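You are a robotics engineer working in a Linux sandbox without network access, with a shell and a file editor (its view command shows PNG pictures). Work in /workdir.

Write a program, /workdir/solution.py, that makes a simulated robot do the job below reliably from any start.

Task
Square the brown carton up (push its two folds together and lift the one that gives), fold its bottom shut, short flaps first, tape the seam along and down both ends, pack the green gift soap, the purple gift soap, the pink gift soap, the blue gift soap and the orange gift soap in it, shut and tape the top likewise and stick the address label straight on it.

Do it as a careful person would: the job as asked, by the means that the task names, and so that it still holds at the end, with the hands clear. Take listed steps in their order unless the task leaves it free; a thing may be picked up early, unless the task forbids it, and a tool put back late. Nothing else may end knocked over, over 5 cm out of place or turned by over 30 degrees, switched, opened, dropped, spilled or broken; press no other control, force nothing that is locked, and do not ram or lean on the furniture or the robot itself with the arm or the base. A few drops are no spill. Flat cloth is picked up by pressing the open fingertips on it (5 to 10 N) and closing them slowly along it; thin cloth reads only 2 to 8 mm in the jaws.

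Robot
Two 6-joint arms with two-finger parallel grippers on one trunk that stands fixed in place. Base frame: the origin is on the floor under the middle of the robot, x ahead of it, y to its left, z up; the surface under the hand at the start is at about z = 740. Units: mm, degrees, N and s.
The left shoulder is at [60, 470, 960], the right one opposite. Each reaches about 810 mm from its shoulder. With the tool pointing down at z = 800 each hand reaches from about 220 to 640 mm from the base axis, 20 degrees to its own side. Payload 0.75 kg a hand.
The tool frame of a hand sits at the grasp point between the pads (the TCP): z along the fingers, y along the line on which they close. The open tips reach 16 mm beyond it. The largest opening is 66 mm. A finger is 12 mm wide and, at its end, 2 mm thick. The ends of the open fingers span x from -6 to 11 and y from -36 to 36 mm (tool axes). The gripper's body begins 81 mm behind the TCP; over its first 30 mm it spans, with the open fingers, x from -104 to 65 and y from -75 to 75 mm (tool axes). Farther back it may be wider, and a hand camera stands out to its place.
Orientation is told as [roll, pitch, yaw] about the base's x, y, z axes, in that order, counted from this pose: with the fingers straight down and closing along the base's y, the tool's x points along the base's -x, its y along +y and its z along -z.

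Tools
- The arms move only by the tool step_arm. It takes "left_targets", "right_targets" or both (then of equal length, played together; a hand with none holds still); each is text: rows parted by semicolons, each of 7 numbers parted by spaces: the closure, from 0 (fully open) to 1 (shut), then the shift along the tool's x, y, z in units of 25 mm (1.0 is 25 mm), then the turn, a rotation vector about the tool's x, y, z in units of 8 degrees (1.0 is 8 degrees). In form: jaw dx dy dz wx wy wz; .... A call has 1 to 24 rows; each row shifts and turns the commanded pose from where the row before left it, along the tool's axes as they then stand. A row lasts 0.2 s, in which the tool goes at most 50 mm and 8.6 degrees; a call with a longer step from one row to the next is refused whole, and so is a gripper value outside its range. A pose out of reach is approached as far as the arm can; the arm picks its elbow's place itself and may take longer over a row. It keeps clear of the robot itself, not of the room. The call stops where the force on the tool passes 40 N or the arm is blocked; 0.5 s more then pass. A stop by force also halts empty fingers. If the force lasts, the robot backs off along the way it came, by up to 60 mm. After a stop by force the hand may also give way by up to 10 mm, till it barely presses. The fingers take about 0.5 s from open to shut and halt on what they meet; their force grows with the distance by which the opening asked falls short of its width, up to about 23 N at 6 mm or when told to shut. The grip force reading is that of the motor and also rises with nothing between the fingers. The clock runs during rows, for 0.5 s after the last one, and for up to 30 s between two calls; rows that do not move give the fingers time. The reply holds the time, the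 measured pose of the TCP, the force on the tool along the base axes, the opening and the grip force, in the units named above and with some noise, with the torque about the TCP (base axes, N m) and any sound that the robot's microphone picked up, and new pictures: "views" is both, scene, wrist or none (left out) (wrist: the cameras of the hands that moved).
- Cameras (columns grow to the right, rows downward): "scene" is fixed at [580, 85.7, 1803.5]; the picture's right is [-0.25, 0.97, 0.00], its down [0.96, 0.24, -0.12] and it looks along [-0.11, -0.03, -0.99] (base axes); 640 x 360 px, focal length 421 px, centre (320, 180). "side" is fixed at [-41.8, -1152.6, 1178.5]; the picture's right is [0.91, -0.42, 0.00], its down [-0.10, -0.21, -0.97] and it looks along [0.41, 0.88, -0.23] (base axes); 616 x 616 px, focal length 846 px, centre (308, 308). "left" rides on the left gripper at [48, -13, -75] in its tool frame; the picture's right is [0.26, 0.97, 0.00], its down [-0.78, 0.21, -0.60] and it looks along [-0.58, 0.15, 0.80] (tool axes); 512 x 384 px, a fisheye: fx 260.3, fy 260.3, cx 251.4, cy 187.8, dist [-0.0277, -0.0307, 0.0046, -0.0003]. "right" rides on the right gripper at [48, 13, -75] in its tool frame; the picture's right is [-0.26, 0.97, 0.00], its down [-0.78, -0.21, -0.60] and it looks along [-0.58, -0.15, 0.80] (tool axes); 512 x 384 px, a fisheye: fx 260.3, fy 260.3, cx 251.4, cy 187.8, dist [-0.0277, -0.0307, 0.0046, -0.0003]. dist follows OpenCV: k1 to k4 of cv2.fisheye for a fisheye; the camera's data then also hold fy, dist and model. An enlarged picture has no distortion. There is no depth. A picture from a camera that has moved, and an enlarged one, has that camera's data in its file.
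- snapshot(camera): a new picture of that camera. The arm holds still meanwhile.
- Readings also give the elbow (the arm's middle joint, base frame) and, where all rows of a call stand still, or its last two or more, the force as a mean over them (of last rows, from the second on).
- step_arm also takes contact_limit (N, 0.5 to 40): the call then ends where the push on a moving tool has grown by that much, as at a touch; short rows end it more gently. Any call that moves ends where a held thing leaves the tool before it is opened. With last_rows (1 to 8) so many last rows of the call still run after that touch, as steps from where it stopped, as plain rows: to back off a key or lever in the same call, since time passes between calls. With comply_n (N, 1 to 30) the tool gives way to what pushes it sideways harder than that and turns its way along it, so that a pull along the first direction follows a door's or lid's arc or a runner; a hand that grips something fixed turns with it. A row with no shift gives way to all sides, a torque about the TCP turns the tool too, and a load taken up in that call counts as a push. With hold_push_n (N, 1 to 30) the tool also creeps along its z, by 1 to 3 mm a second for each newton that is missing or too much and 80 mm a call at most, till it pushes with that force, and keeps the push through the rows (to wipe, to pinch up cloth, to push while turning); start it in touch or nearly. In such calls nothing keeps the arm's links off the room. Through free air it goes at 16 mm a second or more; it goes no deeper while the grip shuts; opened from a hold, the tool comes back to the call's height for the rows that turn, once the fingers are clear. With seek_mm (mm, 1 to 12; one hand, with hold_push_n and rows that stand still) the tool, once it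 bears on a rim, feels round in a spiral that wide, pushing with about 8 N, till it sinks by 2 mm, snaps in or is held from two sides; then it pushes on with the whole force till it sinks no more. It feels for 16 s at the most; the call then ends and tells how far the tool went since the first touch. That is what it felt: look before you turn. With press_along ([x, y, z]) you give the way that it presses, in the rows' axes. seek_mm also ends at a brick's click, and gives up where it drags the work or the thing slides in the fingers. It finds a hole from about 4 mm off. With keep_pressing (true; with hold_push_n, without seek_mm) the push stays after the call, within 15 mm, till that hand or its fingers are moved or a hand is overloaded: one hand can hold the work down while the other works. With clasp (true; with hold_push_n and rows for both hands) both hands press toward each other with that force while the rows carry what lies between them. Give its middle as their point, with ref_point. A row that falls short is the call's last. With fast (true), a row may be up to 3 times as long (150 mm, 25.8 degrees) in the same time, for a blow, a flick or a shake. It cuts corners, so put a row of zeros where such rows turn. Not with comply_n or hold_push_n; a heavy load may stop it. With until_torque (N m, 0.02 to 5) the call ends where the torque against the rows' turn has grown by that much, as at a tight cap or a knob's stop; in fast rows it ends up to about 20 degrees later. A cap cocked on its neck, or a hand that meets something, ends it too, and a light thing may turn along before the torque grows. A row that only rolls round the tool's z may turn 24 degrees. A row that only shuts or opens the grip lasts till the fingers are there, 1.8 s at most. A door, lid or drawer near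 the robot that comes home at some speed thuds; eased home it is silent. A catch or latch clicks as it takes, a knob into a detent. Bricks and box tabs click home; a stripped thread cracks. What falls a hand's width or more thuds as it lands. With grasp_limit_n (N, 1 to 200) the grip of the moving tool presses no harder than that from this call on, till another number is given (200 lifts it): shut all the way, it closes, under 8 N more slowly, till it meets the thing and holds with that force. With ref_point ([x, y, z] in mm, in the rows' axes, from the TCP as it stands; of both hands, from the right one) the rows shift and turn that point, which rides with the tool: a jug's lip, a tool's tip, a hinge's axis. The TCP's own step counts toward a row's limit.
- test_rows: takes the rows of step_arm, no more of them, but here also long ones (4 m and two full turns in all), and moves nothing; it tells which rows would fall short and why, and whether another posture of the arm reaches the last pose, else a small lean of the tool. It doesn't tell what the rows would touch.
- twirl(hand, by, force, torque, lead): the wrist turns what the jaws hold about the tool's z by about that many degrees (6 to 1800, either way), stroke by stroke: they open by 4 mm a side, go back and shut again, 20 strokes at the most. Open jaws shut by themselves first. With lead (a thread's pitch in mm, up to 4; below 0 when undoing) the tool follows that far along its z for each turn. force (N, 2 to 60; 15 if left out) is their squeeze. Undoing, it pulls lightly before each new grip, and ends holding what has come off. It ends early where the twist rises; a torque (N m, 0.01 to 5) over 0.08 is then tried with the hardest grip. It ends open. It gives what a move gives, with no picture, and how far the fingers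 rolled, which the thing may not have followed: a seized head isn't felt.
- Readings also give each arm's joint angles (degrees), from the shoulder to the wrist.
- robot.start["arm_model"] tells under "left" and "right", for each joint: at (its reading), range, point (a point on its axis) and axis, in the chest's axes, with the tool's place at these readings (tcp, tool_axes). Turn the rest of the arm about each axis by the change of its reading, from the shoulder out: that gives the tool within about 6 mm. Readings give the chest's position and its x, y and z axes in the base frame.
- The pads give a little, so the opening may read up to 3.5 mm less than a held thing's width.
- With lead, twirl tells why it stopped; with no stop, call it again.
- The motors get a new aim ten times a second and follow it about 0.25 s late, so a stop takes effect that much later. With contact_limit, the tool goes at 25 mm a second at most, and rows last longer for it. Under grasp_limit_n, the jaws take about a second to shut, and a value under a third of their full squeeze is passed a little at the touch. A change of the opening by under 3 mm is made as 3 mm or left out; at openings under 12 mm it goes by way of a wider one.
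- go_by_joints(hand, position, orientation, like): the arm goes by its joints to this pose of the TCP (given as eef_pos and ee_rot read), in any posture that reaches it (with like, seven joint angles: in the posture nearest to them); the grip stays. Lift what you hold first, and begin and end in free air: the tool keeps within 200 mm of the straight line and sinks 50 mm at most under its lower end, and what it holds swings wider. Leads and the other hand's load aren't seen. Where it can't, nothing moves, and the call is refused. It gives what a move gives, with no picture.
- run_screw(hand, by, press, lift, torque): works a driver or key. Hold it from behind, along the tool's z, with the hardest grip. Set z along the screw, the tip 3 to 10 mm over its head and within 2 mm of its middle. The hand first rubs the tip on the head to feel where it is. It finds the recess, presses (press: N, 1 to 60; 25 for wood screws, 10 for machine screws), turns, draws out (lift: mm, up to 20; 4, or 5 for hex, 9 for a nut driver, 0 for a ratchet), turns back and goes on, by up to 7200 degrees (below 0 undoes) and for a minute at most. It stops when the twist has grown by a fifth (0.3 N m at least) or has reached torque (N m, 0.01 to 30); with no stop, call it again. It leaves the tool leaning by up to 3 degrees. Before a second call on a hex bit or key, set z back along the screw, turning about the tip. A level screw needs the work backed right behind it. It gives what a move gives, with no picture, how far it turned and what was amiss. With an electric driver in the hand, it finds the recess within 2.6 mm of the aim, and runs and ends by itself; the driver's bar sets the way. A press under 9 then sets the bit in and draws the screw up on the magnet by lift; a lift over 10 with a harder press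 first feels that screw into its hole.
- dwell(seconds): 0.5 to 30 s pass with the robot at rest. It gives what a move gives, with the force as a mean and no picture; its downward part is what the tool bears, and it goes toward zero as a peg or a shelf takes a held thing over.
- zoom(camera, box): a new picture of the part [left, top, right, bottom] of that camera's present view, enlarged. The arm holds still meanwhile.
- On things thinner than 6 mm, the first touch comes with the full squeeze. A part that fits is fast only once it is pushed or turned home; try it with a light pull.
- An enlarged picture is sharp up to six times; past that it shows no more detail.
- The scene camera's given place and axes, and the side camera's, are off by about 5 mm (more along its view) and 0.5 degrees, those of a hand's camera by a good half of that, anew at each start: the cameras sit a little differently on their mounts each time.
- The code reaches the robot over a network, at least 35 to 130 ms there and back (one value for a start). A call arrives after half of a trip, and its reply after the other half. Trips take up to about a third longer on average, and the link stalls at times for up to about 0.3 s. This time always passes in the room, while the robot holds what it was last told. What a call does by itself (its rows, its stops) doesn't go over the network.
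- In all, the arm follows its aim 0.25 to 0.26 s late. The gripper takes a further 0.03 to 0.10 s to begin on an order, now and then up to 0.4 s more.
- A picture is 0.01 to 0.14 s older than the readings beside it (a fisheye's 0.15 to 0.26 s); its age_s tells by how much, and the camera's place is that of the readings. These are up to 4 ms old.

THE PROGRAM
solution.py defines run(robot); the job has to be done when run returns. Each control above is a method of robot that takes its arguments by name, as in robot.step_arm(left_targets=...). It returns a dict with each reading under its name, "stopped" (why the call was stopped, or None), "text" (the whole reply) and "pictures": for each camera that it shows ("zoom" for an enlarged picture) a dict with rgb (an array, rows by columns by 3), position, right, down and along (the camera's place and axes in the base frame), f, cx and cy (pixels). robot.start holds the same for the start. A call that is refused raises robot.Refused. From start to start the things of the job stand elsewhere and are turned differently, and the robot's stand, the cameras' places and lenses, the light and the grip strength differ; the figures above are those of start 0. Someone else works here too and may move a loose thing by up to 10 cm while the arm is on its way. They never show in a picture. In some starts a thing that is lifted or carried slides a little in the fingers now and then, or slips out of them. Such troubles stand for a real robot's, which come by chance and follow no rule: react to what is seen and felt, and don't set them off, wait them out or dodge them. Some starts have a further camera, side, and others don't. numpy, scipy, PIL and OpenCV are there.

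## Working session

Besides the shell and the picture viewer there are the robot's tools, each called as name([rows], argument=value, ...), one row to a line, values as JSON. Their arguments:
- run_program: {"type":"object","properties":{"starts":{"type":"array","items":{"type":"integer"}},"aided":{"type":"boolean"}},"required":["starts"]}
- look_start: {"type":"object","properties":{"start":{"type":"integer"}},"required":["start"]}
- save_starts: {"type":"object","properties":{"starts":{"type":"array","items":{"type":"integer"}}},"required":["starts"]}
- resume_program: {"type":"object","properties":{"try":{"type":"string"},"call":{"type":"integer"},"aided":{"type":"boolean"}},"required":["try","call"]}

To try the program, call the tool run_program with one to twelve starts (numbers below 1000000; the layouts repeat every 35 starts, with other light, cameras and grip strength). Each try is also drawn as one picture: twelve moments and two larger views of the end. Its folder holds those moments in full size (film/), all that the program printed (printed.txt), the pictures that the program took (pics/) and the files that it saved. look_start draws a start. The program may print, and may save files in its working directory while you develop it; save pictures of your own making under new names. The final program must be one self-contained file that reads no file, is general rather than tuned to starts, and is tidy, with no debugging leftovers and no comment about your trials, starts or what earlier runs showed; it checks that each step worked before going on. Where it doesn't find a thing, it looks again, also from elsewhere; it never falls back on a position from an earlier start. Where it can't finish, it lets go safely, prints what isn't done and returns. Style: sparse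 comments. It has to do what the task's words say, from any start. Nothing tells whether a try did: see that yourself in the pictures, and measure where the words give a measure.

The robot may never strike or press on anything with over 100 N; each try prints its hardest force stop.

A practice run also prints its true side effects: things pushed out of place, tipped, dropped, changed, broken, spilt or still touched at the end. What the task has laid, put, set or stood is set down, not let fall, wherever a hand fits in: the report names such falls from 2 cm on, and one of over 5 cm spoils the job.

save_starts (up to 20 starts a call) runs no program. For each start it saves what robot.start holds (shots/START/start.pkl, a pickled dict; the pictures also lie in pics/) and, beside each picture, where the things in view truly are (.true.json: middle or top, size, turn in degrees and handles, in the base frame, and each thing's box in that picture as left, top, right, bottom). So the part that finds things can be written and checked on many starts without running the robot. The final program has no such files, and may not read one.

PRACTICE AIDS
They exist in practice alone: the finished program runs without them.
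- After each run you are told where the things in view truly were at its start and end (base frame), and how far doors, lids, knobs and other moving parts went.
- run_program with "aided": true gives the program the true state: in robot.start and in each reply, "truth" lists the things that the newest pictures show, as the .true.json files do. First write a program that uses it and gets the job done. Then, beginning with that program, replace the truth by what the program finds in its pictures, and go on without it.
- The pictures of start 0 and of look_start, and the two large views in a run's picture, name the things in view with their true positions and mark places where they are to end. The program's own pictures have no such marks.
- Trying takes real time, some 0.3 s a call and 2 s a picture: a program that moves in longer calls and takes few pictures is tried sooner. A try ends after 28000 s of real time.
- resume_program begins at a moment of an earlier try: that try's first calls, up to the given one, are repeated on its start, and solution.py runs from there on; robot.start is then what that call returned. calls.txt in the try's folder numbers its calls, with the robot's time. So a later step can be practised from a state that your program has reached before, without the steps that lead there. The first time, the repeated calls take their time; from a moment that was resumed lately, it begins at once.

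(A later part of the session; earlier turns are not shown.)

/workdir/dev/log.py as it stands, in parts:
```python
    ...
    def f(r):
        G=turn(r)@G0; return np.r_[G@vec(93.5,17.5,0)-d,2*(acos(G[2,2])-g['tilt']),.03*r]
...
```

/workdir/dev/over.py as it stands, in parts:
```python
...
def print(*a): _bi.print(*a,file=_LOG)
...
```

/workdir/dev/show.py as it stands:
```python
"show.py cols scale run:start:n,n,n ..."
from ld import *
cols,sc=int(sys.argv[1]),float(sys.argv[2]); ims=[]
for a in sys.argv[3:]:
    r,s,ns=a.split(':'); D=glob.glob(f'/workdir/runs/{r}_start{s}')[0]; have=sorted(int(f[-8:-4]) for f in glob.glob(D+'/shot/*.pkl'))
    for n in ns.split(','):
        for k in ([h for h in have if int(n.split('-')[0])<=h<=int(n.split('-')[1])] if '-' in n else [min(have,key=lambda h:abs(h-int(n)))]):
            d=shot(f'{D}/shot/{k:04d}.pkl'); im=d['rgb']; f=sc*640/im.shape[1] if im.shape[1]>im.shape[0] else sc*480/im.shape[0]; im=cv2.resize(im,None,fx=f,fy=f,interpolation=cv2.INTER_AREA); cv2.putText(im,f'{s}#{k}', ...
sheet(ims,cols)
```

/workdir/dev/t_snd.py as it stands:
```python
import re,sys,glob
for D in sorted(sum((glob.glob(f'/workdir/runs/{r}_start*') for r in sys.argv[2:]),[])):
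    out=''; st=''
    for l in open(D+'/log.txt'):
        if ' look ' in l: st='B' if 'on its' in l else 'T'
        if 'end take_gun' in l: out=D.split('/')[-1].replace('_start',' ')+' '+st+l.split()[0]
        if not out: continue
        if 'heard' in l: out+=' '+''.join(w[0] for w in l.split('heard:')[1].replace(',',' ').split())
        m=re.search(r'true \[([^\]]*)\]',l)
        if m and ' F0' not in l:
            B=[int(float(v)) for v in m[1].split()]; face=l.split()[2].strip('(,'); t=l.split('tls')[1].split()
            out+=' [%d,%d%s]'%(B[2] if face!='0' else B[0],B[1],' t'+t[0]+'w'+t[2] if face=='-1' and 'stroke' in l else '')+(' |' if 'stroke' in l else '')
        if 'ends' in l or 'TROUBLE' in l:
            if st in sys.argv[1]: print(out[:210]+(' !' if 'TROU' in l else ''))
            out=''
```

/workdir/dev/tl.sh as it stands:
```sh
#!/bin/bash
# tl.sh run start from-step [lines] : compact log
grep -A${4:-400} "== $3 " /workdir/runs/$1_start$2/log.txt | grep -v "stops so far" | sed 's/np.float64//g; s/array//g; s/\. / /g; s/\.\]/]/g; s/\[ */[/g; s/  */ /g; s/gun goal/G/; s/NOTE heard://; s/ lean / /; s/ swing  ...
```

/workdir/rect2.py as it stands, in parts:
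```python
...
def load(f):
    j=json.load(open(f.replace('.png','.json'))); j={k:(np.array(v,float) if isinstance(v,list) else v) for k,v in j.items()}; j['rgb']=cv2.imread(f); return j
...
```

```bash
cd /workdir && sed -n 1,45p runs/133_start104/log.txt | cut -c1-260; echo; grep -n -A22 "== 17" runs/133_start116/log.txt | cut -c1-220; grep -A8 "== 5" runs/133_start116/log.txt | cut -c1-200
```

```text
#0 == 0 find the things t0 real0
#42 label (array([-25.,  -9.]), np.float64(-0.6))
#44 look lying [416  17   9   2   0   0   0   0] moved [ -4 -34   9]  w? b[? ? ? ?] t[? ? ? ?]
#46 zero [ 0.3  0.1 -0.1 -1.7  2.2 -1.3] [ 1.9 -0.3  0.1 -3.3 -1.  -1.8] bounds 204 -231 214 Thing(middle=array([554., -57., 740.]), angle=np.float64(7.0)) n 10
#46 == 1 square the carton t81 real135
#59 FORCE r 27 [-8. -6. 25.] [ 34.  30. 108.   3.  30.   2.] ['<module>', 'square', 'slide']
#60 STOP stopped in row 3 (right hand): the force on the tool passed its limit at 40 N (t
#60 FORCE l 9 [-5.  7.  2.] [ 49.  35. 100.   2.  30.   2.] ['<module>', 'square', 'slide']
#60 FORCE r 9 [6. 6. 1.] [ 34.  30. 107.   3.  31.   2.] ['<module>', 'square', 'slide']
#60 TROUBLE stopped in row 3 (right hand): the force on the tool passed its limit at 40 N (the readings are from after the stop); the commanded pose is now the me ['square:1281', 'slide:1316', 'move:518', 'play:503'] l[375. 103. 752.] gap0.0 r[ 428. -205.  761
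#62 w2 b[0 0 0 -0] t[? ? ? ?]
#68 look lying [418  19   9   1   2   2   1  -4] moved [2 2 0] true-est [ 5.3 -4.3  2.4] w2 b[0 0 0 -0] t[? ? ? ?]
#77 FORCE r 29 [-13.  -8.  25.] [ 34.  30. 109.   4.  30.   2.] ['<module>', 'square', 'slide']
#78 STOP stopped in row 4 (right hand): the force on the tool passed its limit at 40 N (t
#78 FORCE l 10 [-6.  8.  2.] [ 49.  34. 100.   2.  30.   2.] ['<module>', 'square', 'slide']
#78 FORCE r 11 [ 8.  8. -1.] [ 34.  30. 107.   4.  31.   2.] ['<module>', 'square', 'slide']
#78 TROUBLE stopped in row 4 (right hand): the force on the tool passed its limit at 40 N (the readings are from after the stop); the commanded pose is now the me ['square:1281', 'slide:1316', 'move:518', 'play:503'] l[377. 104. 754.] gap0.0 r[ 428. -201.  761
#80 w2 b[0 0 0 -0] t[? ? ? ?]
#86 look lying [420  25   9   1   1   2   1   3] moved [2 6 0] true-est [ 5.2 -4.6  1.7] w2 b[0 0 0 -0] t[? ? ? ?]
#94 FORCE r 28 [-8. -5. 26.] [ 34.  30. 107.   4.  31.   1.] ['<module>', 'square', 'slide']
#95 STOP stopped in row 4 (right hand): the force on the tool passed its limit at 40 N (t
#95 FORCE l 9 [-6.  6.  4.] [ 48.  34. 101.   2.  30.   2.] ['<module>', 'square', 'slide']
#95 FORCE r 12 [ 9.  7. -2.] [ 35.  31. 106.   3.  32.   2.] ['<module>', 'square', 'slide']
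#95 TROUBLE stopped in row 4 (right hand): the force on the tool passed its limit at 40 N (the readings are from after the stop); the commanded pose is now the me ['square:1281', 'slide:1316', 'move:518', 'play:503'] l[375. 113. 753.] gap0.0 r[ 426. -196.  758
#97 w2 b[4 0 0 -4] t[? ? ? ?]
#103 look lying [423  32   9   1   0   2   0   1] moved [3 7 0] true-est [ 5.5 -4.8  1.6] w2 b[2 0 0 -2] t[? ? ? ?]
#118 look lying [427  73   7   2   0   0   0   0] moved [ 3 -1  0] true-est [ 5.6 -5.2 -1.1] w2 b[1 -0 0 -1] t[? -0 ? ?]
#156 felt left 21.7/4 19.5/5 20.1/4 19.2/4 16.9/4 14.9/4 14.4/5 13.9/8 13.8/10
#164 end pin lz745
#165 look lying [428  72   7   2   0   0   0   0] moved [1 0 0] true-est [ 5.7 -4.7 -1.1] w2 b[1 0 -0 -1] t[? ? 0 ?]
#180 felt right 16.2/4 14.7/5 13.6/4 11.7/4 10.2/4 9.5/4 7.2/4 6.2/4 4.2/5 3.3/7 3.2/12
#194 FORCE r 31 [-12. -23.  16.] [51. 37. 83. 57. 37. 13.] ['square', 'lift_fold_', 'lift_fold']
#197 lift dip45 20/5.1 21/5.0/-1,1 20/5.1/-0,1 21/5.1/-2,-1 21/5.1/-5,-2 21/5.1/-3,-0 21/5.1/-4,-0 20/5.1/-5,-2 20/5.1/-5,-2 19/5.1/-6,-3 20/5.3/-2,-14
#203 look lying [429  69   7  93   0   0   0   0] moved [ 1 -3 -1] true-est [ 5.8 -1.5  0.3] w92 b[2 0 -0 -1] t[? ? ? -1]
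#203 == 2 stand it bottom up t362 real690
#210 gap 2.9 N 23.6 lag [ 0.2  2.7 -1.2]
#220 look on its [361 -77  53  88   0   0   0   0] moved [-5  2  1] true-est [ 3.5 -4.  -1. ] -2 w88 b[2 0 0 0] t[? ? ? -1]
#220 == 3 fold the bottom's short flaps t401 real761
#249 followed 20 l at [ 86.  23. -39.] lag [ 3. -3. -0.] push [ 1.  0. -6.] r at [-86.  20. -41.] lag [-2.  0.  2.] push [-1. -1. -2.]
#254 look on its [364 -76  51  88  89  96  -1  -1] moved [ 3  1 -2] true-est [ 2.5 -4.5 -1. ] -3 w87 b[97 97 -0 -1] t[-0 ? ? ?]
#254 == 4 fold the bottom's long flaps t457 real862
#278 followed 18 l at [18. 31.  8.] lag [ 2. -2. -3.] push [ 2.  0. -7.] r at [ 21. -29.   9.] lag [-1. -0. -4.] push [ -0.  -0. -13.]
#282 look on its [366 -74  49  88  85  85  53  53] moved [ 2  3 -2] true-est [ 2.7 -3.1 -1. ] -2 w88 b[89 92 53 53] t[? ? 1 ?]
#282 == 5 tape the bottom t506 real949
#294 followed 6 l at [91. -0.  8.] lag [ 1.  0. -3.] push [  1.   0. -10.]

119:#695 == 17 tape the top t1133 real2306
120-#706 followed 6 l at [92. -1.  9.] lag [ 0.  1. -4.] push [-1.  0. -9.]
121-#709 end hold_shut lz844
122-#715 glance (array([2., 5.]), 0)
123-#724 TROUBLE something is in the right hand's way ['tape:1481', 'g:2019', 'take_gun:1516', 'lower:419'] l[344.   1. 844.] gap65.3 r[ 489. -266.  778.] gap40.0
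124-#726 w88 b[90 ? ? ?] t[90 ? 90 90]
125-#734 look standi [418 -55  52  94  86  86  49  55] moved [1 0 0]  w88 b[? ? ? ?] t[89 89 52 53]
126-#747 followed 7 l at [91. -2.  9.] lag [ 1.  2. -4.] push [  2.   2. -10.]
127-#750 end hold_shut lz844
128-#755 glance (array([2., 5.]), 0)
129-#764 TROUBLE something is in the right hand's way ['tape:1481', 'g:2019', 'take_gun:1516', 'lower:419'] l[345.  -1. 844.] gap65.3 r[ 490. -263.  778.] gap40.0
130-#766 w88 b[90 ? ? ?] t[90 ? 89 90]
131-#774 look standi [417 -55  52  94  86  86  49  55] moved [0 0 0]  w88 b[? ? ? ?] t[89 89 52 53]
132-#784 followed 6 l at [90.  0.  9.] lag [ 2. -0. -4.] push [  3.   1. -10.]
133-#787 end hold_shut lz844
134-#792 glance (array([2., 5.]), 0)
135-#804 gap 22.9 N 10.3 lag [-2.2  0.6 -4.7]
136-#807 gap 22.0 N 25.9 lag [ 4.4 -0.2  6.3]
137-#808 end take_gun lz844 rz882
138-#811 see -1 [-2.  1.  0.  3.  0.] 0.53 goal [-142.    7.  -42.] read [-144.    2.  -46.] F0 g22.0 true [-144.    5.  -48.] [-2. -0. -1.] tls -48 18 -4
139-#812 see -1 [-2.  3.  0.  4. -0.] 0.57 goal [-141.    7.  -39.] read [-143.    2.  -42.] F0 g22.0 true [-144.    4.  -48.] [-2. -0. -1.] tls -48 18 -3
140-#820 NOTE heard: rip
141-#821 NOTE heard: rip
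#215 == 5 tape the bottom t370 real690
#225 followed 5 l at [91. -0. 10.] lag [ 1.  0. -5.] push [-0. -1. -8.]
#228 end hold_shut lz918
#233 glance (array([2., 5.]), 1)
#243 gap 23.1 N 12.6 lag [-2.8  0.1 -0.4]
#246 gap 22.0 N 25.6 lag [1.  0.1 3.5]
#247 end take_gun lz918 rz885
#250 see -1 [ 1.  0.  0. -0. -0.] 0.44 goal [-141.   -2.  -45.] read [-139.   -3.  -48.] F0 g22.0 true [-140.   -1.  -50.] [ 1.  0. -1.] tls -50 3 -2
#251 see -1 [ 0.  1.  0.  0. -0.] 0.44 goal [-141.   -1.  -44.] read [-140.   -2.  -47.] F0 g22.0 true [-141.   -1.  -50.] [ 1. -0. -0.] tls -50 3 -2
```

View /workdir/runs/133_start104/film.png

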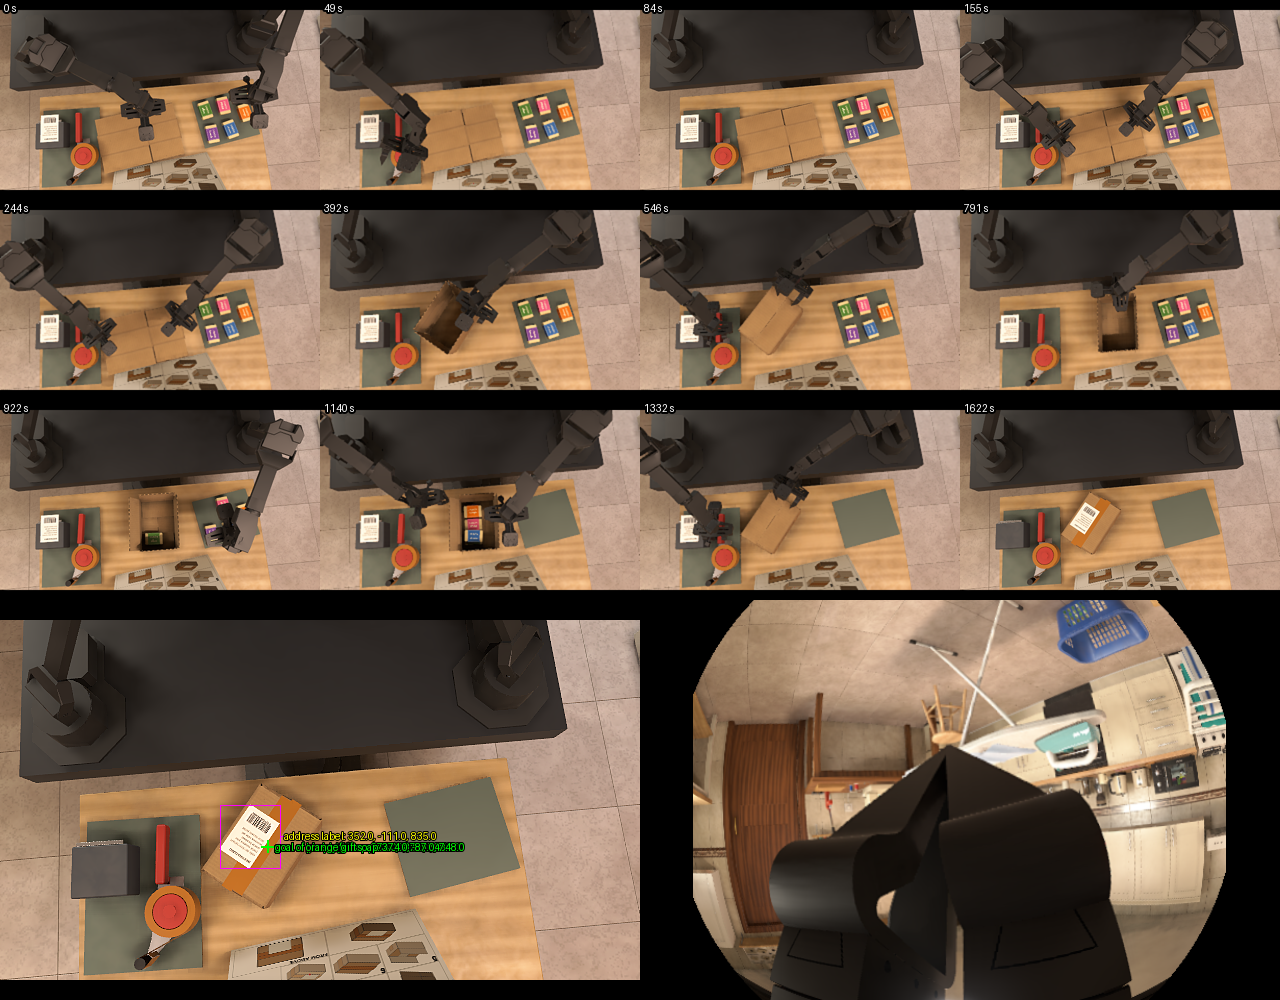

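```bash
cd /workdir/dev && python3 show.py 3 1 133:116:233,715,725,726,765,792 && python3 - <<'E'
import pickle,glob
for n in (229,233,710,715,725,726,755,765,766,792):
    try: d=pickle.load(open(f'/workdir/runs/133_start116/shot/{n:04d}.pkl','rb'))
    except Exception as e: continue
    for t in d['truth'] or []:
        if 'gun' in t['name'] or 'feeder' in t['name']: print(n,t['name'],t.get('centre'),t.get('handles'),t.get('turn',t.get('yaw')),t.get('tilt'))
E
```

```text
233 red tape gun [538.0, -256.0, 778.0] [[444.0, -270.0, 778.0]] -2.0 0
233 label feeder [472.0, -380.0, 786.0] None -92.0 0
715 red tape gun [537.0, -250.0, 778.0] [[442.0, -259.0, 778.0]] -6.0 0
715 label feeder [472.0, -380.0, 786.0] None -92.0 0
725 red tape gun [537.0, -250.0, 778.0] [[442.0, -259.0, 778.0]] -6.0 0
725 label feeder [472.0, -380.0, 786.0] None -92.0 0
726 red tape gun [537.0, -250.0, 778.0] [[442.0, -259.0, 778.0]] -6.0 0
726 label feeder [472.0, -380.0, 786.0] None -92.0 0
755 red tape gun [537.0, -250.0, 778.0] [[442.0, -259.0, 778.0]] -6.0 0
755 label feeder [472.0, -380.0, 786.0] None -92.0 0
765 red tape gun [537.0, -250.0, 778.0] [[442.0, -259.0, 778.0]] -6.0 0
765 label feeder [472.0, -380.0, 786.0] None -92.0 0
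766 red tape gun [537.0, -250.0, 778.0] [[442.0, -259.0, 778.0]] -6.0 0
766 label feeder [472.0, -380.0, 786.0] None -92.0 0
792 red tape gun [537.0, -250.0, 778.0] [[442.0, -259.0, 778.0]] -6.0 0
792 label feeder [472.0, -380.0, 786.0] None -92.0 0
```

View /workdir/v/a.png

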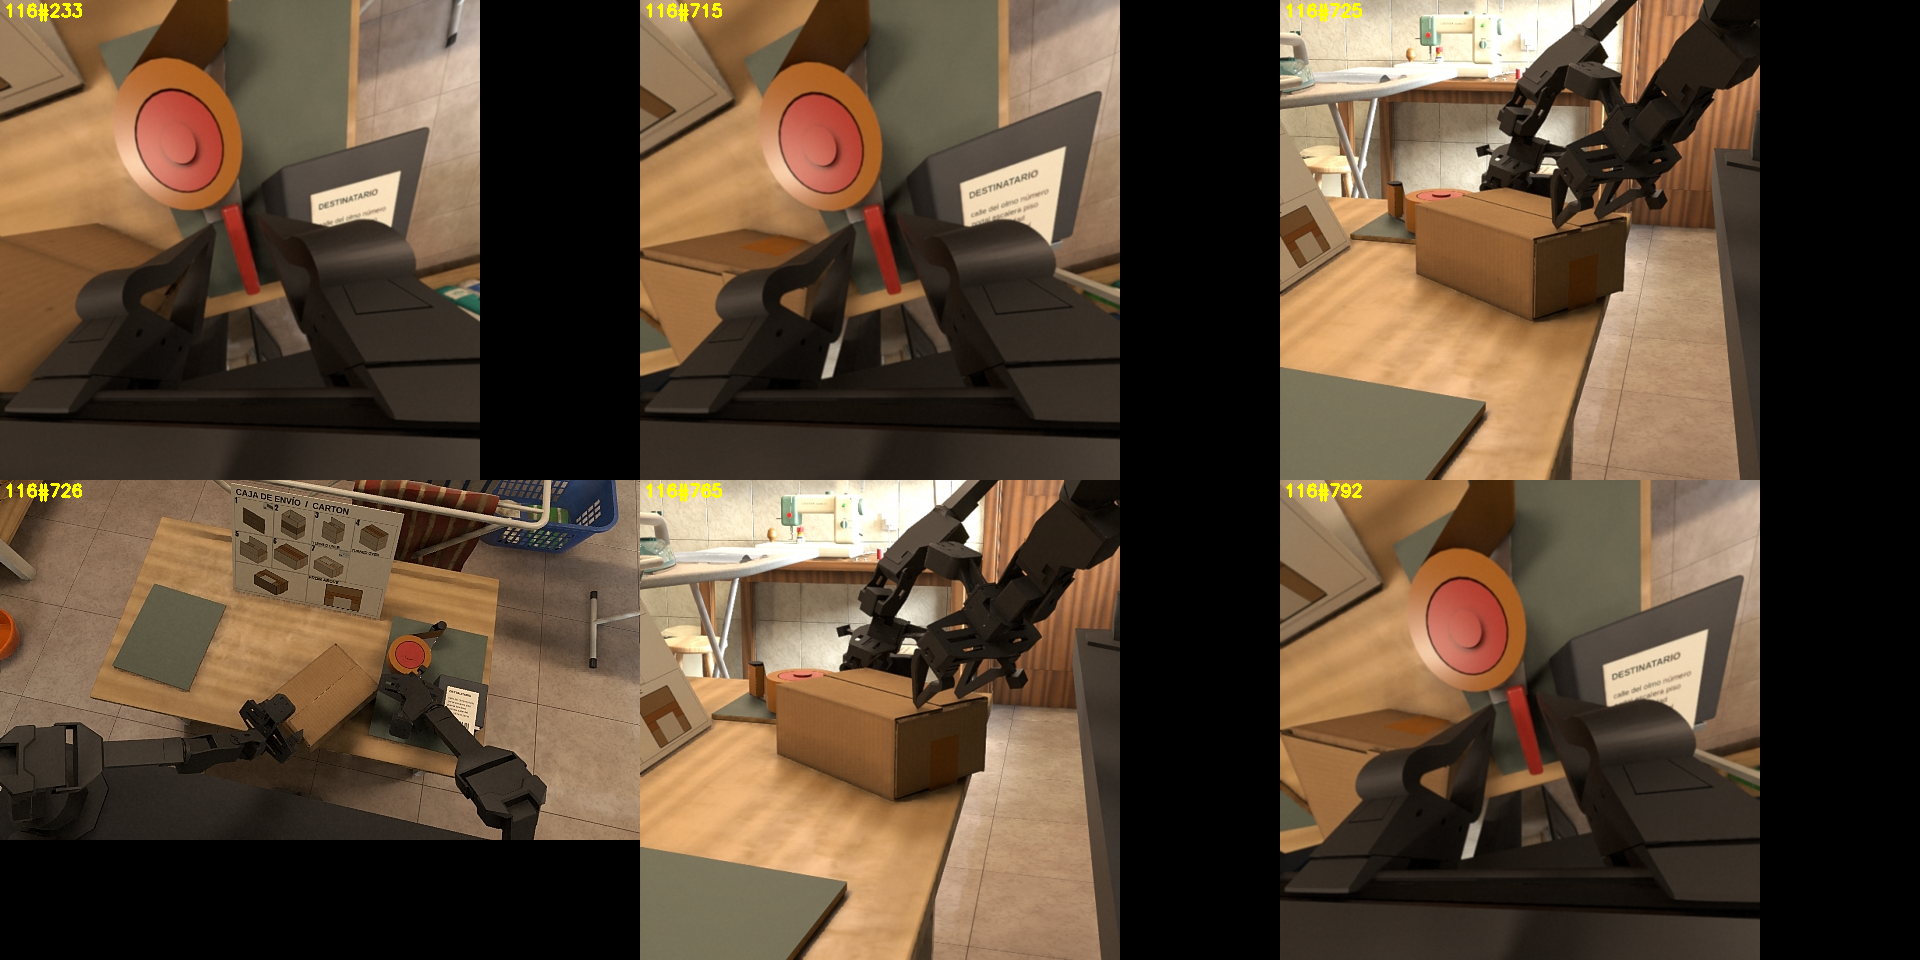

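```bash
cd /workdir/dev && cat ck.py | head -30; cat > t_clear.py <<'E'
import sys,glob,re
from ck import *
E
for d in /workdir/runs/13[23]_start*; do echo "${d##*/} $(grep -m1 bounds $d/log.txt | grep -o 'bounds [-0-9 ]*') | $(grep -B1 '== 16' $d/log.txt | grep look | cut -c1-75 | cut -d' ' -f4-) | $(grep -B1 '== 17' $d/log.txt | grep look | cut -c1-75| cut -d' ' -f4-) | $(grep -A12 '== 17' $d/log.txt | grep -m1 'gap ' | cut -d' ' -f3,6-)"; done
```

```text
from ld import *
import os
G=code(*sorted(f for f in os.listdir('/workdir/f') if f.endswith('.py'))); globals().update(G)
class U(pickle.Unpickler):
    def persistent_load(s,i): return None if i=='robot' else G[i]
def ck(run,i): return U(open(f'/workdir/runs/{run}/ck{i}.pkl','rb')).load()
def hand_picture(job,d):
    arm=getattr(job,d['camera']); z=arm.zero; arm.zero=0*z; s=arm.side
    import json
    ax=np.array([d[k] for k in('right','down','along')],float)
    return ax
def truth(d): return {t['name'].replace('brown carton ',''):t for t in d['truth'] or []}
132_start100 bounds 212 -222 245  | [379 -68  55  89  -4   0 -22 -26] moved [5 4 4] true-est [ | [379 -74  55  89  85  85  49  52] moved [ 0 -5 -1] true-es | 22.7 lag [-0.7 -0.7 -0.6]
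132_start102 bounds 206 -206 208  | [378 -53  57  91  -3   1 -20 -26] moved [12  8  4] true-es | [384 -55  56  91  85  85  53  49] moved [ 6 -3 -2] true-es | 22.4 lag [ 0.  -1.2 -1.4]
132_start134 bounds 212 -275 183  |  |  | 
132_start138 bounds 306 -108 344  | [405  26  55  93  -3   0 -21 -31] moved [-3 -3  0] true-es | [412  22  53  93  85  85  50  53] moved [ 7 -4 -2] true-es | 22.4 lag [0.5 0.3 1. ]
132_start77 bounds 258 -144 279  | [384  -5  56  91  -1  -2 -18 -27] moved [-1  2  1] true-es | [392  -8  55  91  85  85  53  49] moved [ 9 -3 -1] true-es | 22.6 lag [ 0.5 -0.6  0.6]
132_start78 bounds 262 -189 268  | [389 -45  55  91  -2   1 -21 -29] moved [4 4 2] true-est [ | [393 -52  53  91  85  85  52  52] moved [ 4 -7 -2] true-es | 22.6 lag [-0.8 -0.7 -0.1]
132_start86 bounds 208 -176 281  | [370 -34  57  92  -2  10  -3 -30] moved [4 5 2] true-est [ | [381 -44  55  92  85  85  54  49] moved [ 9 -3 -1] true-es | 22.3 lag [ 1.  -0.5 -0.5]
132_start87 bounds 258 -168 280  | [387 -27  55  92  -2   0 -21 -28] moved [2 4 2] true-est [ | [396 -30  54  92  85  85  52  50] moved [ 9 -3 -1] true-es | 22.4 lag [-2.2 -0.2 -1.8]
132_start89 bounds 318 -125 319  |  |  | 
132_start94 bounds 206 -208 254  | [367 -60  54  90  -2   0 -21 -27] moved [-1  3  1] true-es | [372 -61  52  90  85  85  52  47] moved [ 4 -1 -2] true-es | 22.5 lag [-0.2  2.   0.2]
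132_start96 bounds 256 -133 318  | [386   9  58  90  -1  -1 -20 -26] moved [1 5 2] true-est [ | [404   9  54  90  85  85  52  48] moved [18  0 -4] true-es | 22.6 lag [1.1 1.1 0.9]
132_start98 bounds 308 -333 129  | [ 420 -102   48   92   -4   -1    3  -26] moved [10  3  2] |  | 
133_start104 bounds 204 -231 214  | [364 -79  53  92  -2   3 -20 -30] moved [-2  0  1] true-es | [368 -82  53  92  85  85  54  49] moved [ 4 -3 -1] true-es | 22.4 lag [-1.1 -0.2 -1.2]
133_start109 bounds 258 -182 309  | [393 -36  55  91  -2  -1 -20 -29] moved [8 8 2] true-est [ | [402 -40  53  91  85  85  53  48] moved [ 9 -3 -2] true-es | 22.5 lag [0.5 0.6 0.8]
133_start112 bounds 260 -142 275  | [390   0  58  92  -2   0 -18 -29] moved [5 5 3] true-est [ | [396  -1  56  92  85  85  51  52] moved [ 6 -2 -2] true-es | 22.5 lag [ 0.5 -0.   0.9]
133_start116 bounds 310 -191 293  | [417 -47  52  92  -1  -2 -21 -30] moved [5 3 2] true-est [ | [417 -55  52  92  85  85  49  55] moved [ 0 -8  0] true-es | 
133_start119 bounds 312 -183 273  | [423 -38  52  91  -2   1 -21 -28] moved [9 7 2] true-est [ | [432 -33  49  91  85  85  53  49] moved [ 8  5 -3] true-es | 22.7 lag [-1.5  1.8  1.2]
133_start122 bounds 262 -168 282  | [388 -29  55  93  -2   1 -20 -31] moved [3 2 2] true-est [ | [390 -33  54  93  85  85  50  54] moved [ 2 -4 -1] true-es | 22.6 lag [-1.3  0.5 -0.7]
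133_start124 bounds 318 -126 319  | [421  11  54  90  -3   0 -21 -29] moved [1 0 1] true-est [ | [427   5  53  90  85  85  49  54] moved [ 6 -5 -2] true-es | 22.5 lag [-0.8  1.2 -0.3]
133_start126 bounds 258 -204 224  | [394 -50  57  91  -3   3 -21 -27] moved [ 9 10  5] true-es | [399 -51  56  91  85  85  52  50] moved [ 6 -2 -1] true-es | 22.2 lag [-1.4 -0.4  1.4]
133_start128 bounds 268 -184 261  | [387 -43  55  90  -2   1 -21 -28] moved [2 2 2] true-est [ | [396 -45  53  90  85  85  54  48] moved [ 9 -2 -2] true-es | 22.6 lag [-0.3 -0.   1.5]
133_start133 bounds 306 -334 127  | [420 -99  49  92  -3  -1 -20 -31] moved [12  6  2] true-es | [ 422 -102   48   92   85   85   50   55] moved [ 2 -3 -1] | 22.6 lag [-2.1  0.9 -0.4]
133_start137 bounds 210 -204 208  | [371 -53  57  90  -2  -3 -21 -29] moved [5 7 4] true-est [ | [374 -56  56  90  85  85  49  51] moved [ 3 -2 -1] true-es | 22.2 lag [-1.1  0.4 -2.4]
133_start169 bounds 208 -276 181  | [ 368 -101   52   92   -1    2  -18  -30] moved [2 4 2] tr | [ 378 -109   50   92   85   85   51   49] moved [10 -7 -2] | 22.6 lag [1.3 0.7 0.5]
```

```bash
cd /workdir && dev/tl.sh 133 169 17 70 | cut -c1-200; cd dev; python3 t_snd.py T 133; python3 t_snd.py B 133
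```

```text
#737 == 17 tape the top t1156 real2407
#749 followed 6 l at [90 -1 9] lag [2 1 -4] push [4 2 -8]
#752 end hold_shut lz839
#758 glance (([4., -5]), -1)
#768 gap 22.6 N 12.8 lag [1.3 0.7 0.5]
#771 gap 21.9 N 20.6 lag [2.7 2.1 2.9]
#772 end take_gun lz839 rz886
#775 see -1 [-1 0 0 -2 1] 0.54 goal [-139 3 -46] [-141 1 -51] F0 g21.9 true [-144 3 -48] [-2 0 -0] tls -51 2 -2
#776 see -1 [-1 0 0 -1 1] 0.54 goal [-139 4 -46] [-141 2 -51] F0 g21.9 true [-145 3 -50] [-2 -0 0] tls -50 2 -1
#777 FORCE r 28 [25 -0 -12] [-2 55 57 62 83 -52] ['stroke', 'land', 'lift']
#783 FORCE r 28 [26 -2 -10] [0 54 59 63 83 -52] ['stroke', 'stroke', 'land']
#784  rip
#784 FORCE r 28 [26 -3 -10] [0 53 60 63 83 -53] ['stroke', 'stroke', 'land']
#785  snap, rip
#786  snap, rip
#787 see -1 [0 -3 0 -1 1] 0.61 goal [-123 -4 -45] [-123 -2 -44] F5 g22.3 true [-127 -1 -46] [-1 -3 2] tls -49 1 1
#789  snap, rip
#790  rip
#792 FORCE r 28 [26 -2 -10] [-1 51 56 63 84 -41] ['lift', 'go', 'trim']
#795 see -1 [1 -6 0 -2 1] 0.52 goal [-140 -2 -45] [-140 -3 -47] F0 g22.7 true [-143 -3 -46] [0 -5 2] tls -50 -1 -2
#800  snap
#802  rip
#802 FORCE r 30 [28 -3 -11] [0 54 59 63 82 -46] ['stroke', 'stroke', 'land']
#806 see -1 [2 -9 0 -1 1] 0.58 goal [-125 -3 -46] [-123 1 -42] F7 g23.6 true [-127 -2 -44] [2 -9 3] tls -50 -1 1
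#807  rip
#807 FORCE r 30 [28 -5 -11] [0 50 61 64 82 -44] ['stroke', 'stroke', 'roll']
#808  rip
#809 stroke (-1, -46, -2, 2) True 8 goal [-125 -0 -3] [-118 4 6] F7 g24.4 true [-118 3 11] [2 -9 3] tls -52 -3 -1
#811 see 0 [-1 -0 0 1 -2] 0.51 goal [-72 17 50] [-69 20 50] F0 g22.1 true [-71 20 49] [-1 -2 0] tls -29 -0 -10
#818  rip
#822 see 0 [-0 -1 0 1 -1] 0.47 goal [-97 1 6] [-100 -2 3] F5 g23.0 true [-85 -7 15] [-0 1 -6] tls -25 1 3
#823  rip, rip
#824  rip, rip
#825 stroke (0, -91, 30, 3) True 5 goal [32 3 10] [23 -0 8] F5 g23.2 true [29 -9 14] [1 3 -6] tls -24 1 4
#834 see 0 [0 1 0 -3 3] 0.39 goal [28 -1 4] [19 -5 3] F5 g23.3 true [32 -3 16] [-0 7 -3] tls -24 0 -1
#835  rip
#836  rip
#837 stroke (0, 30, 103, 2) True 2 goal [105 4 10] [98 2 9] F5 g23.4 true [98 -0 15] [1 7 -2] tls -23 -0 -1
#839 see 0 [2 1 0 4 2] 0.33 goal [85 -1 25] [85 -2 24] F0 g21.9 true [85 10 24] [-2 2 2] tls -17 4 0
#841 see 1 [-1 1 0 4 -3] 0.56 goal [136 8 -18] [144 7 -21] F0 g21.8 true [145 8 -24] [-0 0 -0] tls 60 1 6
#850  rip
#852 see 1 [4 13 0 4 -4] 0.55 goal [128 -11 -15] [127 -7 -20] F7 g24.6 true [128 -6 -23] [3 13 -0] tls 59 1 -2
#857 see 1 [3 13 0 4 -4] 0.52 goal [142 8 -16] [143 9 -18] F0 g24.5 true [144 10 -21] [3 12 -1] tls 60 0 4
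#868 see 1 [3 13 0 4 -4] 0.51 goal [129 7 -17] [129 7 -19] F4 g24.4 true [130 8 -22] [3 13 -0] tls 60 1 2
#873 see 1 [3 13 0 4 -4] 0.52 goal [141 3 -16] [143 5 -17] F0 g24.4 true [145 6 -21] [3 13 -1] tls 60 0 4
#891 see 1 [3 13 0 4 -4] 0.53 goal [142 3 -16] [142 4 -18] F0 g24.4 true [143 3 -22] [3 13 -1] tls 60 0 3
#902 see 1 [3 13 0 4 -4] 0.51 goal [128 3 -16] [128 3 -16] F5 g24.4 true [129 3 -20] [3 13 -0] tls 60 1 2
#903  rip
#904  snap, rip
#910 see 1 [3 13 0 4 -4] 0.53 goal [141 3 -16] [143 5 -19] F0 g24.4 true [143 5 -21] [3 13 -0] tls 60 0 3
#917  snap, rip
#921 see 1 [4 13 0 4 -4] 0.53 goal [129 1 -16] [128 1 -18] F6 g24.6 true [129 1 -21] [4 13 -0] tls 60 1 1
#922  rip
#923  snap, rip
#924 stroke (1, -16, -60, 2) False 6 goal [130 3 -61] [129 2 -63] F6 g25.0 true [129 0 -67] [5 14 -0] tls 60 1 1
#926  snap
#927 ends {-1}
#938 gap 23.4 N 9.0 lag [-0.3 -0.7 -0.4]
#941 end put_gun
#943 look standi [378 -109 49 92 90 90 90 90] moved [0 0 0] w? b[? 90 90 ?] t[? 90 89 ?]
#953 followed 4 l at [92 0 6] lag [-0 -0 -1] push [1 0 -2]
#956 end hold_shut lz839
#960 glance (([3., -4]), 0)
#970 gap 22.4 N 12.4 lag [1.2 0.1 0.5]
#973 gap 21.9 N 20.9 lag [1.8 0.3 4.8]
#974 end take_gun lz839 rz885
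#977 see -1 [-5 1 0 4 4] 0.59 goal [-141 24 -44] [-141 24 -48] F0 g21.8 true [-139 29 -53] [-7 1 1] tls -50 4 -6
#978 see -1 [-5 1 0 4 4] 0.58 goal [-141 24 -44] [-141 24 -47] F0 g21.8 true [-139 29 -53] [-7 1 1] tls -50 4 -6
#979 FORCE r 31 [27 6 -13] [-2 52 62 63 82 -58] ['stroke', 'land', 'lift']
#983 FORCE r 29 [27 -2 -10] [-1 53 59 60 85 -46] ['stroke', 'land', 'roll']
#986  rip
133 104 T#783 r r [-55,-10] r [-53,3] r srr [-15,1 t-47w1] | r [-86,-4] [-86,5] rr rr [28,2] | [28,3] rr r [102,7] | r [-22,0] r sr [-62,1] | s
133 109 T#711 r [-51,-3] sr r [-9,-5 t-46w2] | r r [-92,4] r rr [22,-8] | [24,-3] r r [95,-1] | r [-20,1] r sr [-60,0] | s
133 112 T#709 r [-58,-6] r sr sr [-49,0] sr sr [-54,-2] rsr r [-7,2 t-46w-2] | r [-98,-8] rr rr [22,-3] | [23,-3] r r [99,-5] | r [-21,-2] [-22,16] r sr [-66,3] | s
133 116 T#808 r r [-53,1] rsr r [-13,-5 t-44w3] | r [-79,-4] rr rr [24,-12] | [26,-8] r r [102,-8] | r r [-18,-8] r sr [-61,-8] | s
133 119 T#765 r [-49,1] sr r [-4,5 t-48w-3] | r r [-97,1] rr rr [21,4] | [23,8] r r [91,8] | r [-18,0] r sr [-60,-3] | s
133 122 T#687 r sr sr [-45,-3] sr r [-3,-5 t-46w-0] | r [-89,1] rr rr [23,-7] | [25,-7] r r [96,1] | r r [-15,-11] [-17,8] r [-63,8] | s
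133 124 T#676 r [-52,-1] rsr r [-16,-2 t-43w-2] | r [-103,-6] rr rr [14,-3] | [15,-4] rr r [93,-6] | r [-24,-5] r sr [-63,-2] | s
133 126 T#729 r [-42,-1] r r [-4,-1 t-46w-1] | r [-85,2] rr rr [32,4] | r [33,0] r r [106,7] | r [-21,1] r sr [-62,-6] | s
133 128 T#660 r sr [-46,2] sr r [-7,4 t-47w-1] | r [-93,3] rr rr [22,-1] | [24,1] r r [94,-1] | r r [-21,-1] r sr [-61,-1] | s
133 133 T#738 r [-47,2] sr r [-2,2 t-48w0] | r [-94,5] rr rr [22,-2] | [23,1] r r [102,-2] | r [-13,0] [-16,-7] r [-56,-15] | s
133 137 T#742 r [-51,8] sr r [-18,0 t-45w-2] | r r [-92,-10] rr rr [26,-1] | [27,-9] r r [96,2] | r [-23,0] [-29,-17] r sr [-66,-12] | s
133 169 T#772 r sr sr [-46,-1] sr r s r [-44,-2] r r [11,3 t-52w-1] | r [-85,-7] rr rr [29,-9] | [32,-3] r r [98,0] | r [-23,-6] [-22,8] [-20,3] r sr sr [-21,1] r sr [-67,0] | s
133 169 T#974 r [-49,13] r [-51,-3] r sr [-12,2 t-47w-2] | sr [-80,0] rr rr [27,-2] | [27,-6] rr r [103,4] | r [-25,2] rsr [-63,4] | s
133 104 B#315 [-53,1] r r [-10,-3 t-49w-3] | r r [-95,-9] rr rr [23,-6] | [22,-2] r rr [96,0] | r [-21,-3] r [-63,2] | s
133 109 B#247 [-45,3] r r [-4,4 t-49w-2] | r [-95,2] rr rr [18,3] | r [21,-1] r rr [97,0] | r [-15,1] r r [-59,1] | s
133 112 B#231 [-49,-1] r r [-7,-5 t-46w-3] | r r [-87,-5] r rr [18,-13] | [17,-10] r [31,2] r r [101,2] | r [-20,-8] r [-16,12] [-59,7] | s
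133 116 B#247 [-51,-3] r r [-14,0 t-47w-0] | r [-94,1] rr rr [23,0] | r [21,0] r rr [97,-1] | r [-22,-11] [-21,6] r [-19,1] r r [-62,3] | s
133 119 B#252 [-47,4] r r [0,5 t-48w-5] | r [-99,-2] rr rr [15,1] | [15,5] r r [86,7] | r [-17,-2] r [-60,-4] | s
133 122 B#235 r [-45,0] r r [14,3 t-54w-2] | r [-90,0] rr rr [20,-3] | r [23,-7] r r [93,-4] | r [-20,-10] [-15,10] r [-60,4] | s
133 124 B#242 [-54,-2] r r [-13,-6 t-45w-3] | r r [-96,2] rr rr [19,5] | [20,4] rr r [98,1] | r [-26,-6] r [-69,-3] | s
133 126 B#240 !
133 126 B#298 r [-45,1] r r [-3,0 t-50w-1] | r [-87,-1] r rr [28,0] | [29,-1] r r [100,8] | r [-22,0] r [-61,-9] | s
133 128 B#236 r [-44,2] r r [-1,4 t-50w-2] | r [-100,2] rr rr [19,-2] | [19,4] r r [93,-3] | r r [-19,-4] r [-62,-8] | s
133 133 B#255 [-49,1] r r [-5,-2 t-50w-1] | r [-91,-1] rr rr [20,-1] | r [21,0] r r [96,-1] | r [-17,0] [-15,-12] r [-58,-10] | s
133 137 B#280 [-46,1] r r [-7,3 t-48w-3] | r [-91,3] r rr [19,1] | [22,-4] r r [104,6] | r [-16,-4] r r [-59,-9] | s
133 169 B#254 [-45,0] r s [-40,1] r r [11,1 t-53w-5] | r [-87,-5] rr rr [23,-12] | [24,-12] [35,10] r r [95,2] | r r [-14,-11] [-14,12] [-56,3] | s
```

```bash
cd /workdir && grep -B6 -A8 "pink soap is not under" runs/133_start133/log.txt | cut -c1-200; grep -B6 -A5 "does not sit" runs/133_start126/log.txt | cut -c1-200; grep -h FORCE runs/133_start*/log.txt | awk '$4>=32' | cut -c1-150 | head -30
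```

```text
#466 == 10 pack the purple soap t818 real1625
#473 glance (array([ 3., -0.]), 0)
#480 gap 51.5 N 16.3 lag [-1.2  1.4  0.9]
#494 look standi [403  26  87  93  -2  -1  -6 -32] moved [0 0 0] true-est [ 2.1  1.2 -1. ] 3 w? b[90 90 90 90] t[? 0 -28 -4]
#494 == 11 pack the pink soap t865 real1706
#501 glance None
#501 TROUBLE the pink soap is not under the hand ['<lambda>:1181', 'pack:1702', 'put_soap:1713', 'take_soap:1741'] l[504. 191. 839.] gap65.5 r[ 299. -658. 1176.] gap36.4
#503 w? b[? 90 90 90] t[? 0 ? -4]
#508 look standi [405  26  87  92  -3   0  -3   0] moved [1 0 0] true-est [ 0.6  0.7 -1. ] 2 w? b[? 90 ? 90] t[0 0 ? -4]
#515 glance (array([ 2., -1.]), -1)
#523 gap 51.0 N 15.7 lag [ 1.4 -0.9 -0.5]
#537 look standi [404  26  87  92  -3  -1  -5 -32] moved [-1  0  0] true-est [ 1.8  0.6 -1. ] 2 w88 b[90 90 90 90] t[0 0 -28 -4]
#537 == 12 pack the blue soap t950 real1859
#544 glance (array([ 3., -0.]), 0)
#552 gap 49.7 N 16.2 lag [ 1.1 -0.1  1.7]
#236 gap 23.0 N 10.1 lag [-2.3 -0.7 -1.8]
#239 gap 21.8 N 32.4 lag [0.2 2.2 1.2]
#240 end take_gun lz917 rz891
#243 see -1 [-5.  1. 12. -4.  4.] 0.43 goal [-137.   28.  -44.] read [-140.   27.  -47.] F0 g21.8 true [-139.   31.  -47.] [-6.  1. -1.] tls -51 4 -7
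#253 gap 21.8 N 10.8 lag [ 1.  -1.9 -0.1]
#256 end put_gun
#256 TROUBLE the gun does not sit well in the jaws ['tape:1483', 'run_tape:2069', 'run_tape:1534', 'bring:1134'] l[ 217.  747. 1199.] gap65.9 r[ 391. -286.  923.] gap35.9
#258 w90 b[87 ? 53 53] t[? ? 1 1]
#263 look on its [386 -70  47  89  96  87  52  55] moved [ 0  0 -1]  w90 b[87 93 53 53] t[? ? 1 ?]
#275 followed 6 l at [92. -1. 10.] lag [-0.  1. -5.] push [ -2.   1. -10.]
#278 end hold_shut lz917
#283 glance (array([-3., -1.]), 1)
#715 FORCE l 33 [-10.   9.  30.] [ 34.  37.  86.  51.  48. -96.] ['run_tape', 'run_tape', 'hold_down']
```

```bash
cd /workdir && ls runs/133_start116 runs/133_start116/film; for s in 104 109 112 116 119 122 124 126 128 133 137 169; do echo $s $(ls runs/133_start$s/film | grep -c side) $(ls runs/133_start$s/film | tail -3); done
```

```text
runs/133_start116:
calls.txt
ck0.pkl
ck1.pkl
ck10.pkl
ck11.pkl
ck12.pkl
ck13.pkl
ck14.pkl
ck15.pkl
ck16.pkl
ck17.pkl
ck18.pkl
ck2.pkl
ck3.pkl
ck4.pkl
ck5.pkl
ck6.pkl
ck7.pkl
ck8.pkl
ck9.pkl
film
film.png
log.txt
pics
printed.txt
shot
solution.py

runs/133_start116/film:
00_0s.png
01_47s.png
02_97s.png
03_158s.png
04_249s.png
05_390s.png
06_600s.png
07_745s.png
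08_920s.png
09_1145s.png
10_1310s.png
11_1562s.png
104 0 09_1140s.png 10_1332s.png 11_1622s.png
109 0 09_1038s.png 10_1181s.png 11_1433s.png
112 0 09_1034s.png 10_1213s.png 11_1482s.png
116 0 09_1145s.png 10_1310s.png 11_1562s.png
119 0 09_1083s.png 10_1329s.png 11_1575s.png
122 0 09_1046s.png 10_1222s.png 11_1456s.png
124 0 09_994s.png 10_1162s.png 11_1380s.png
126 0 09_1097s.png 10_1287s.png 11_1520s.png
128 0 09_959s.png 10_1183s.png 11_1313s.png
133 0 09_1089s.png 10_1275s.png 11_1538s.png
137 0 09_1086s.png 10_1268s.png 11_1523s.png
169 0 09_1190s.png 10_1464s.png 11_1710s.png
```

```bash
cd /workdir && cat dev/t_tail.py; for s in 104 109 112 116 119 122 124 126 128 133 137 169; do echo $s $(ls runs/133_start$s/pics | grep -c side) $(python3 - <<E
import pickle,glob
fs=sorted(glob.glob('runs/133_start$s/shot/*.pkl'))
print([int(f[-8:-4]) for f in fs if pickle.load(open(f,'rb'))['camera']=='side'][-6:])
E
); done
```

```text
"t_tail.py run:start:n,n ... unrolled tape from the close-ups"
from tl import *
ims=[]
for a in sys.argv[1:]:
  r,s,ns=a.split(':'); want=[int(n) for n in ns.split(',')]
  for d,p,e,fr in looks(f'{r}_start{s}'):
    n=int(d['name'][-3:])
    if not any(w%1000-n in (0,1) for w in want): continue
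    c,_=e.fitted(Edges(p,e.middle),20,10)
    t=np.arange(-190,190,.85); n=np.arange(-70,70,.85)
    P=c.top+np.clip(t,-112,112)[None,:,None]*c.u+n[:,None,None]*c.n-UP*np.maximum(np.abs(t)-112,0)[None,:,None]
    im=(255*(p.colours(P)/255)**.6).astype(np.uint8); cv2.putText(im,d['name'],(4,16),0,.55,(255,255,0),2)
    for k in (-152,-112,112,152): cv2.line(im,(int((k+190)/.85),0),(int((k+190)/.85),25),(0,255,255),1)
    ims.append(im)
sheet(ims,3)
104 2 [378, 520, 817, 848, 860, 878]
109 2 [310, 668, 729, 745, 756, 774]
112 2 [291, 340, 763, 779, 790, 839]
116 2 [725, 765, 826, 842, 853, 871]
119 2 [464, 723, 783, 798, 809, 827]
122 2 [280, 329, 704, 720, 730, 764]
124 2 [287, 305, 692, 708, 719, 737]
126 2 [341, 359, 747, 761, 772, 790]
128 2 [282, 300, 678, 694, 706, 724]
133 2 [333, 502, 756, 771, 783, 817]
137 2 [343, 511, 760, 776, 788, 822]
169 2 [837, 924, 1007, 1023, 1035, 1053]
```

```bash
cd /workdir/dev && python3 show.py 4 1 133:104:878 133:109:774 133:112:839 133:116:871 133:119:827 133:122:764 133:124:737 133:126:790 133:128:724 133:133:817 133:137:822 133:169:1053
```

```text
(no output)
```

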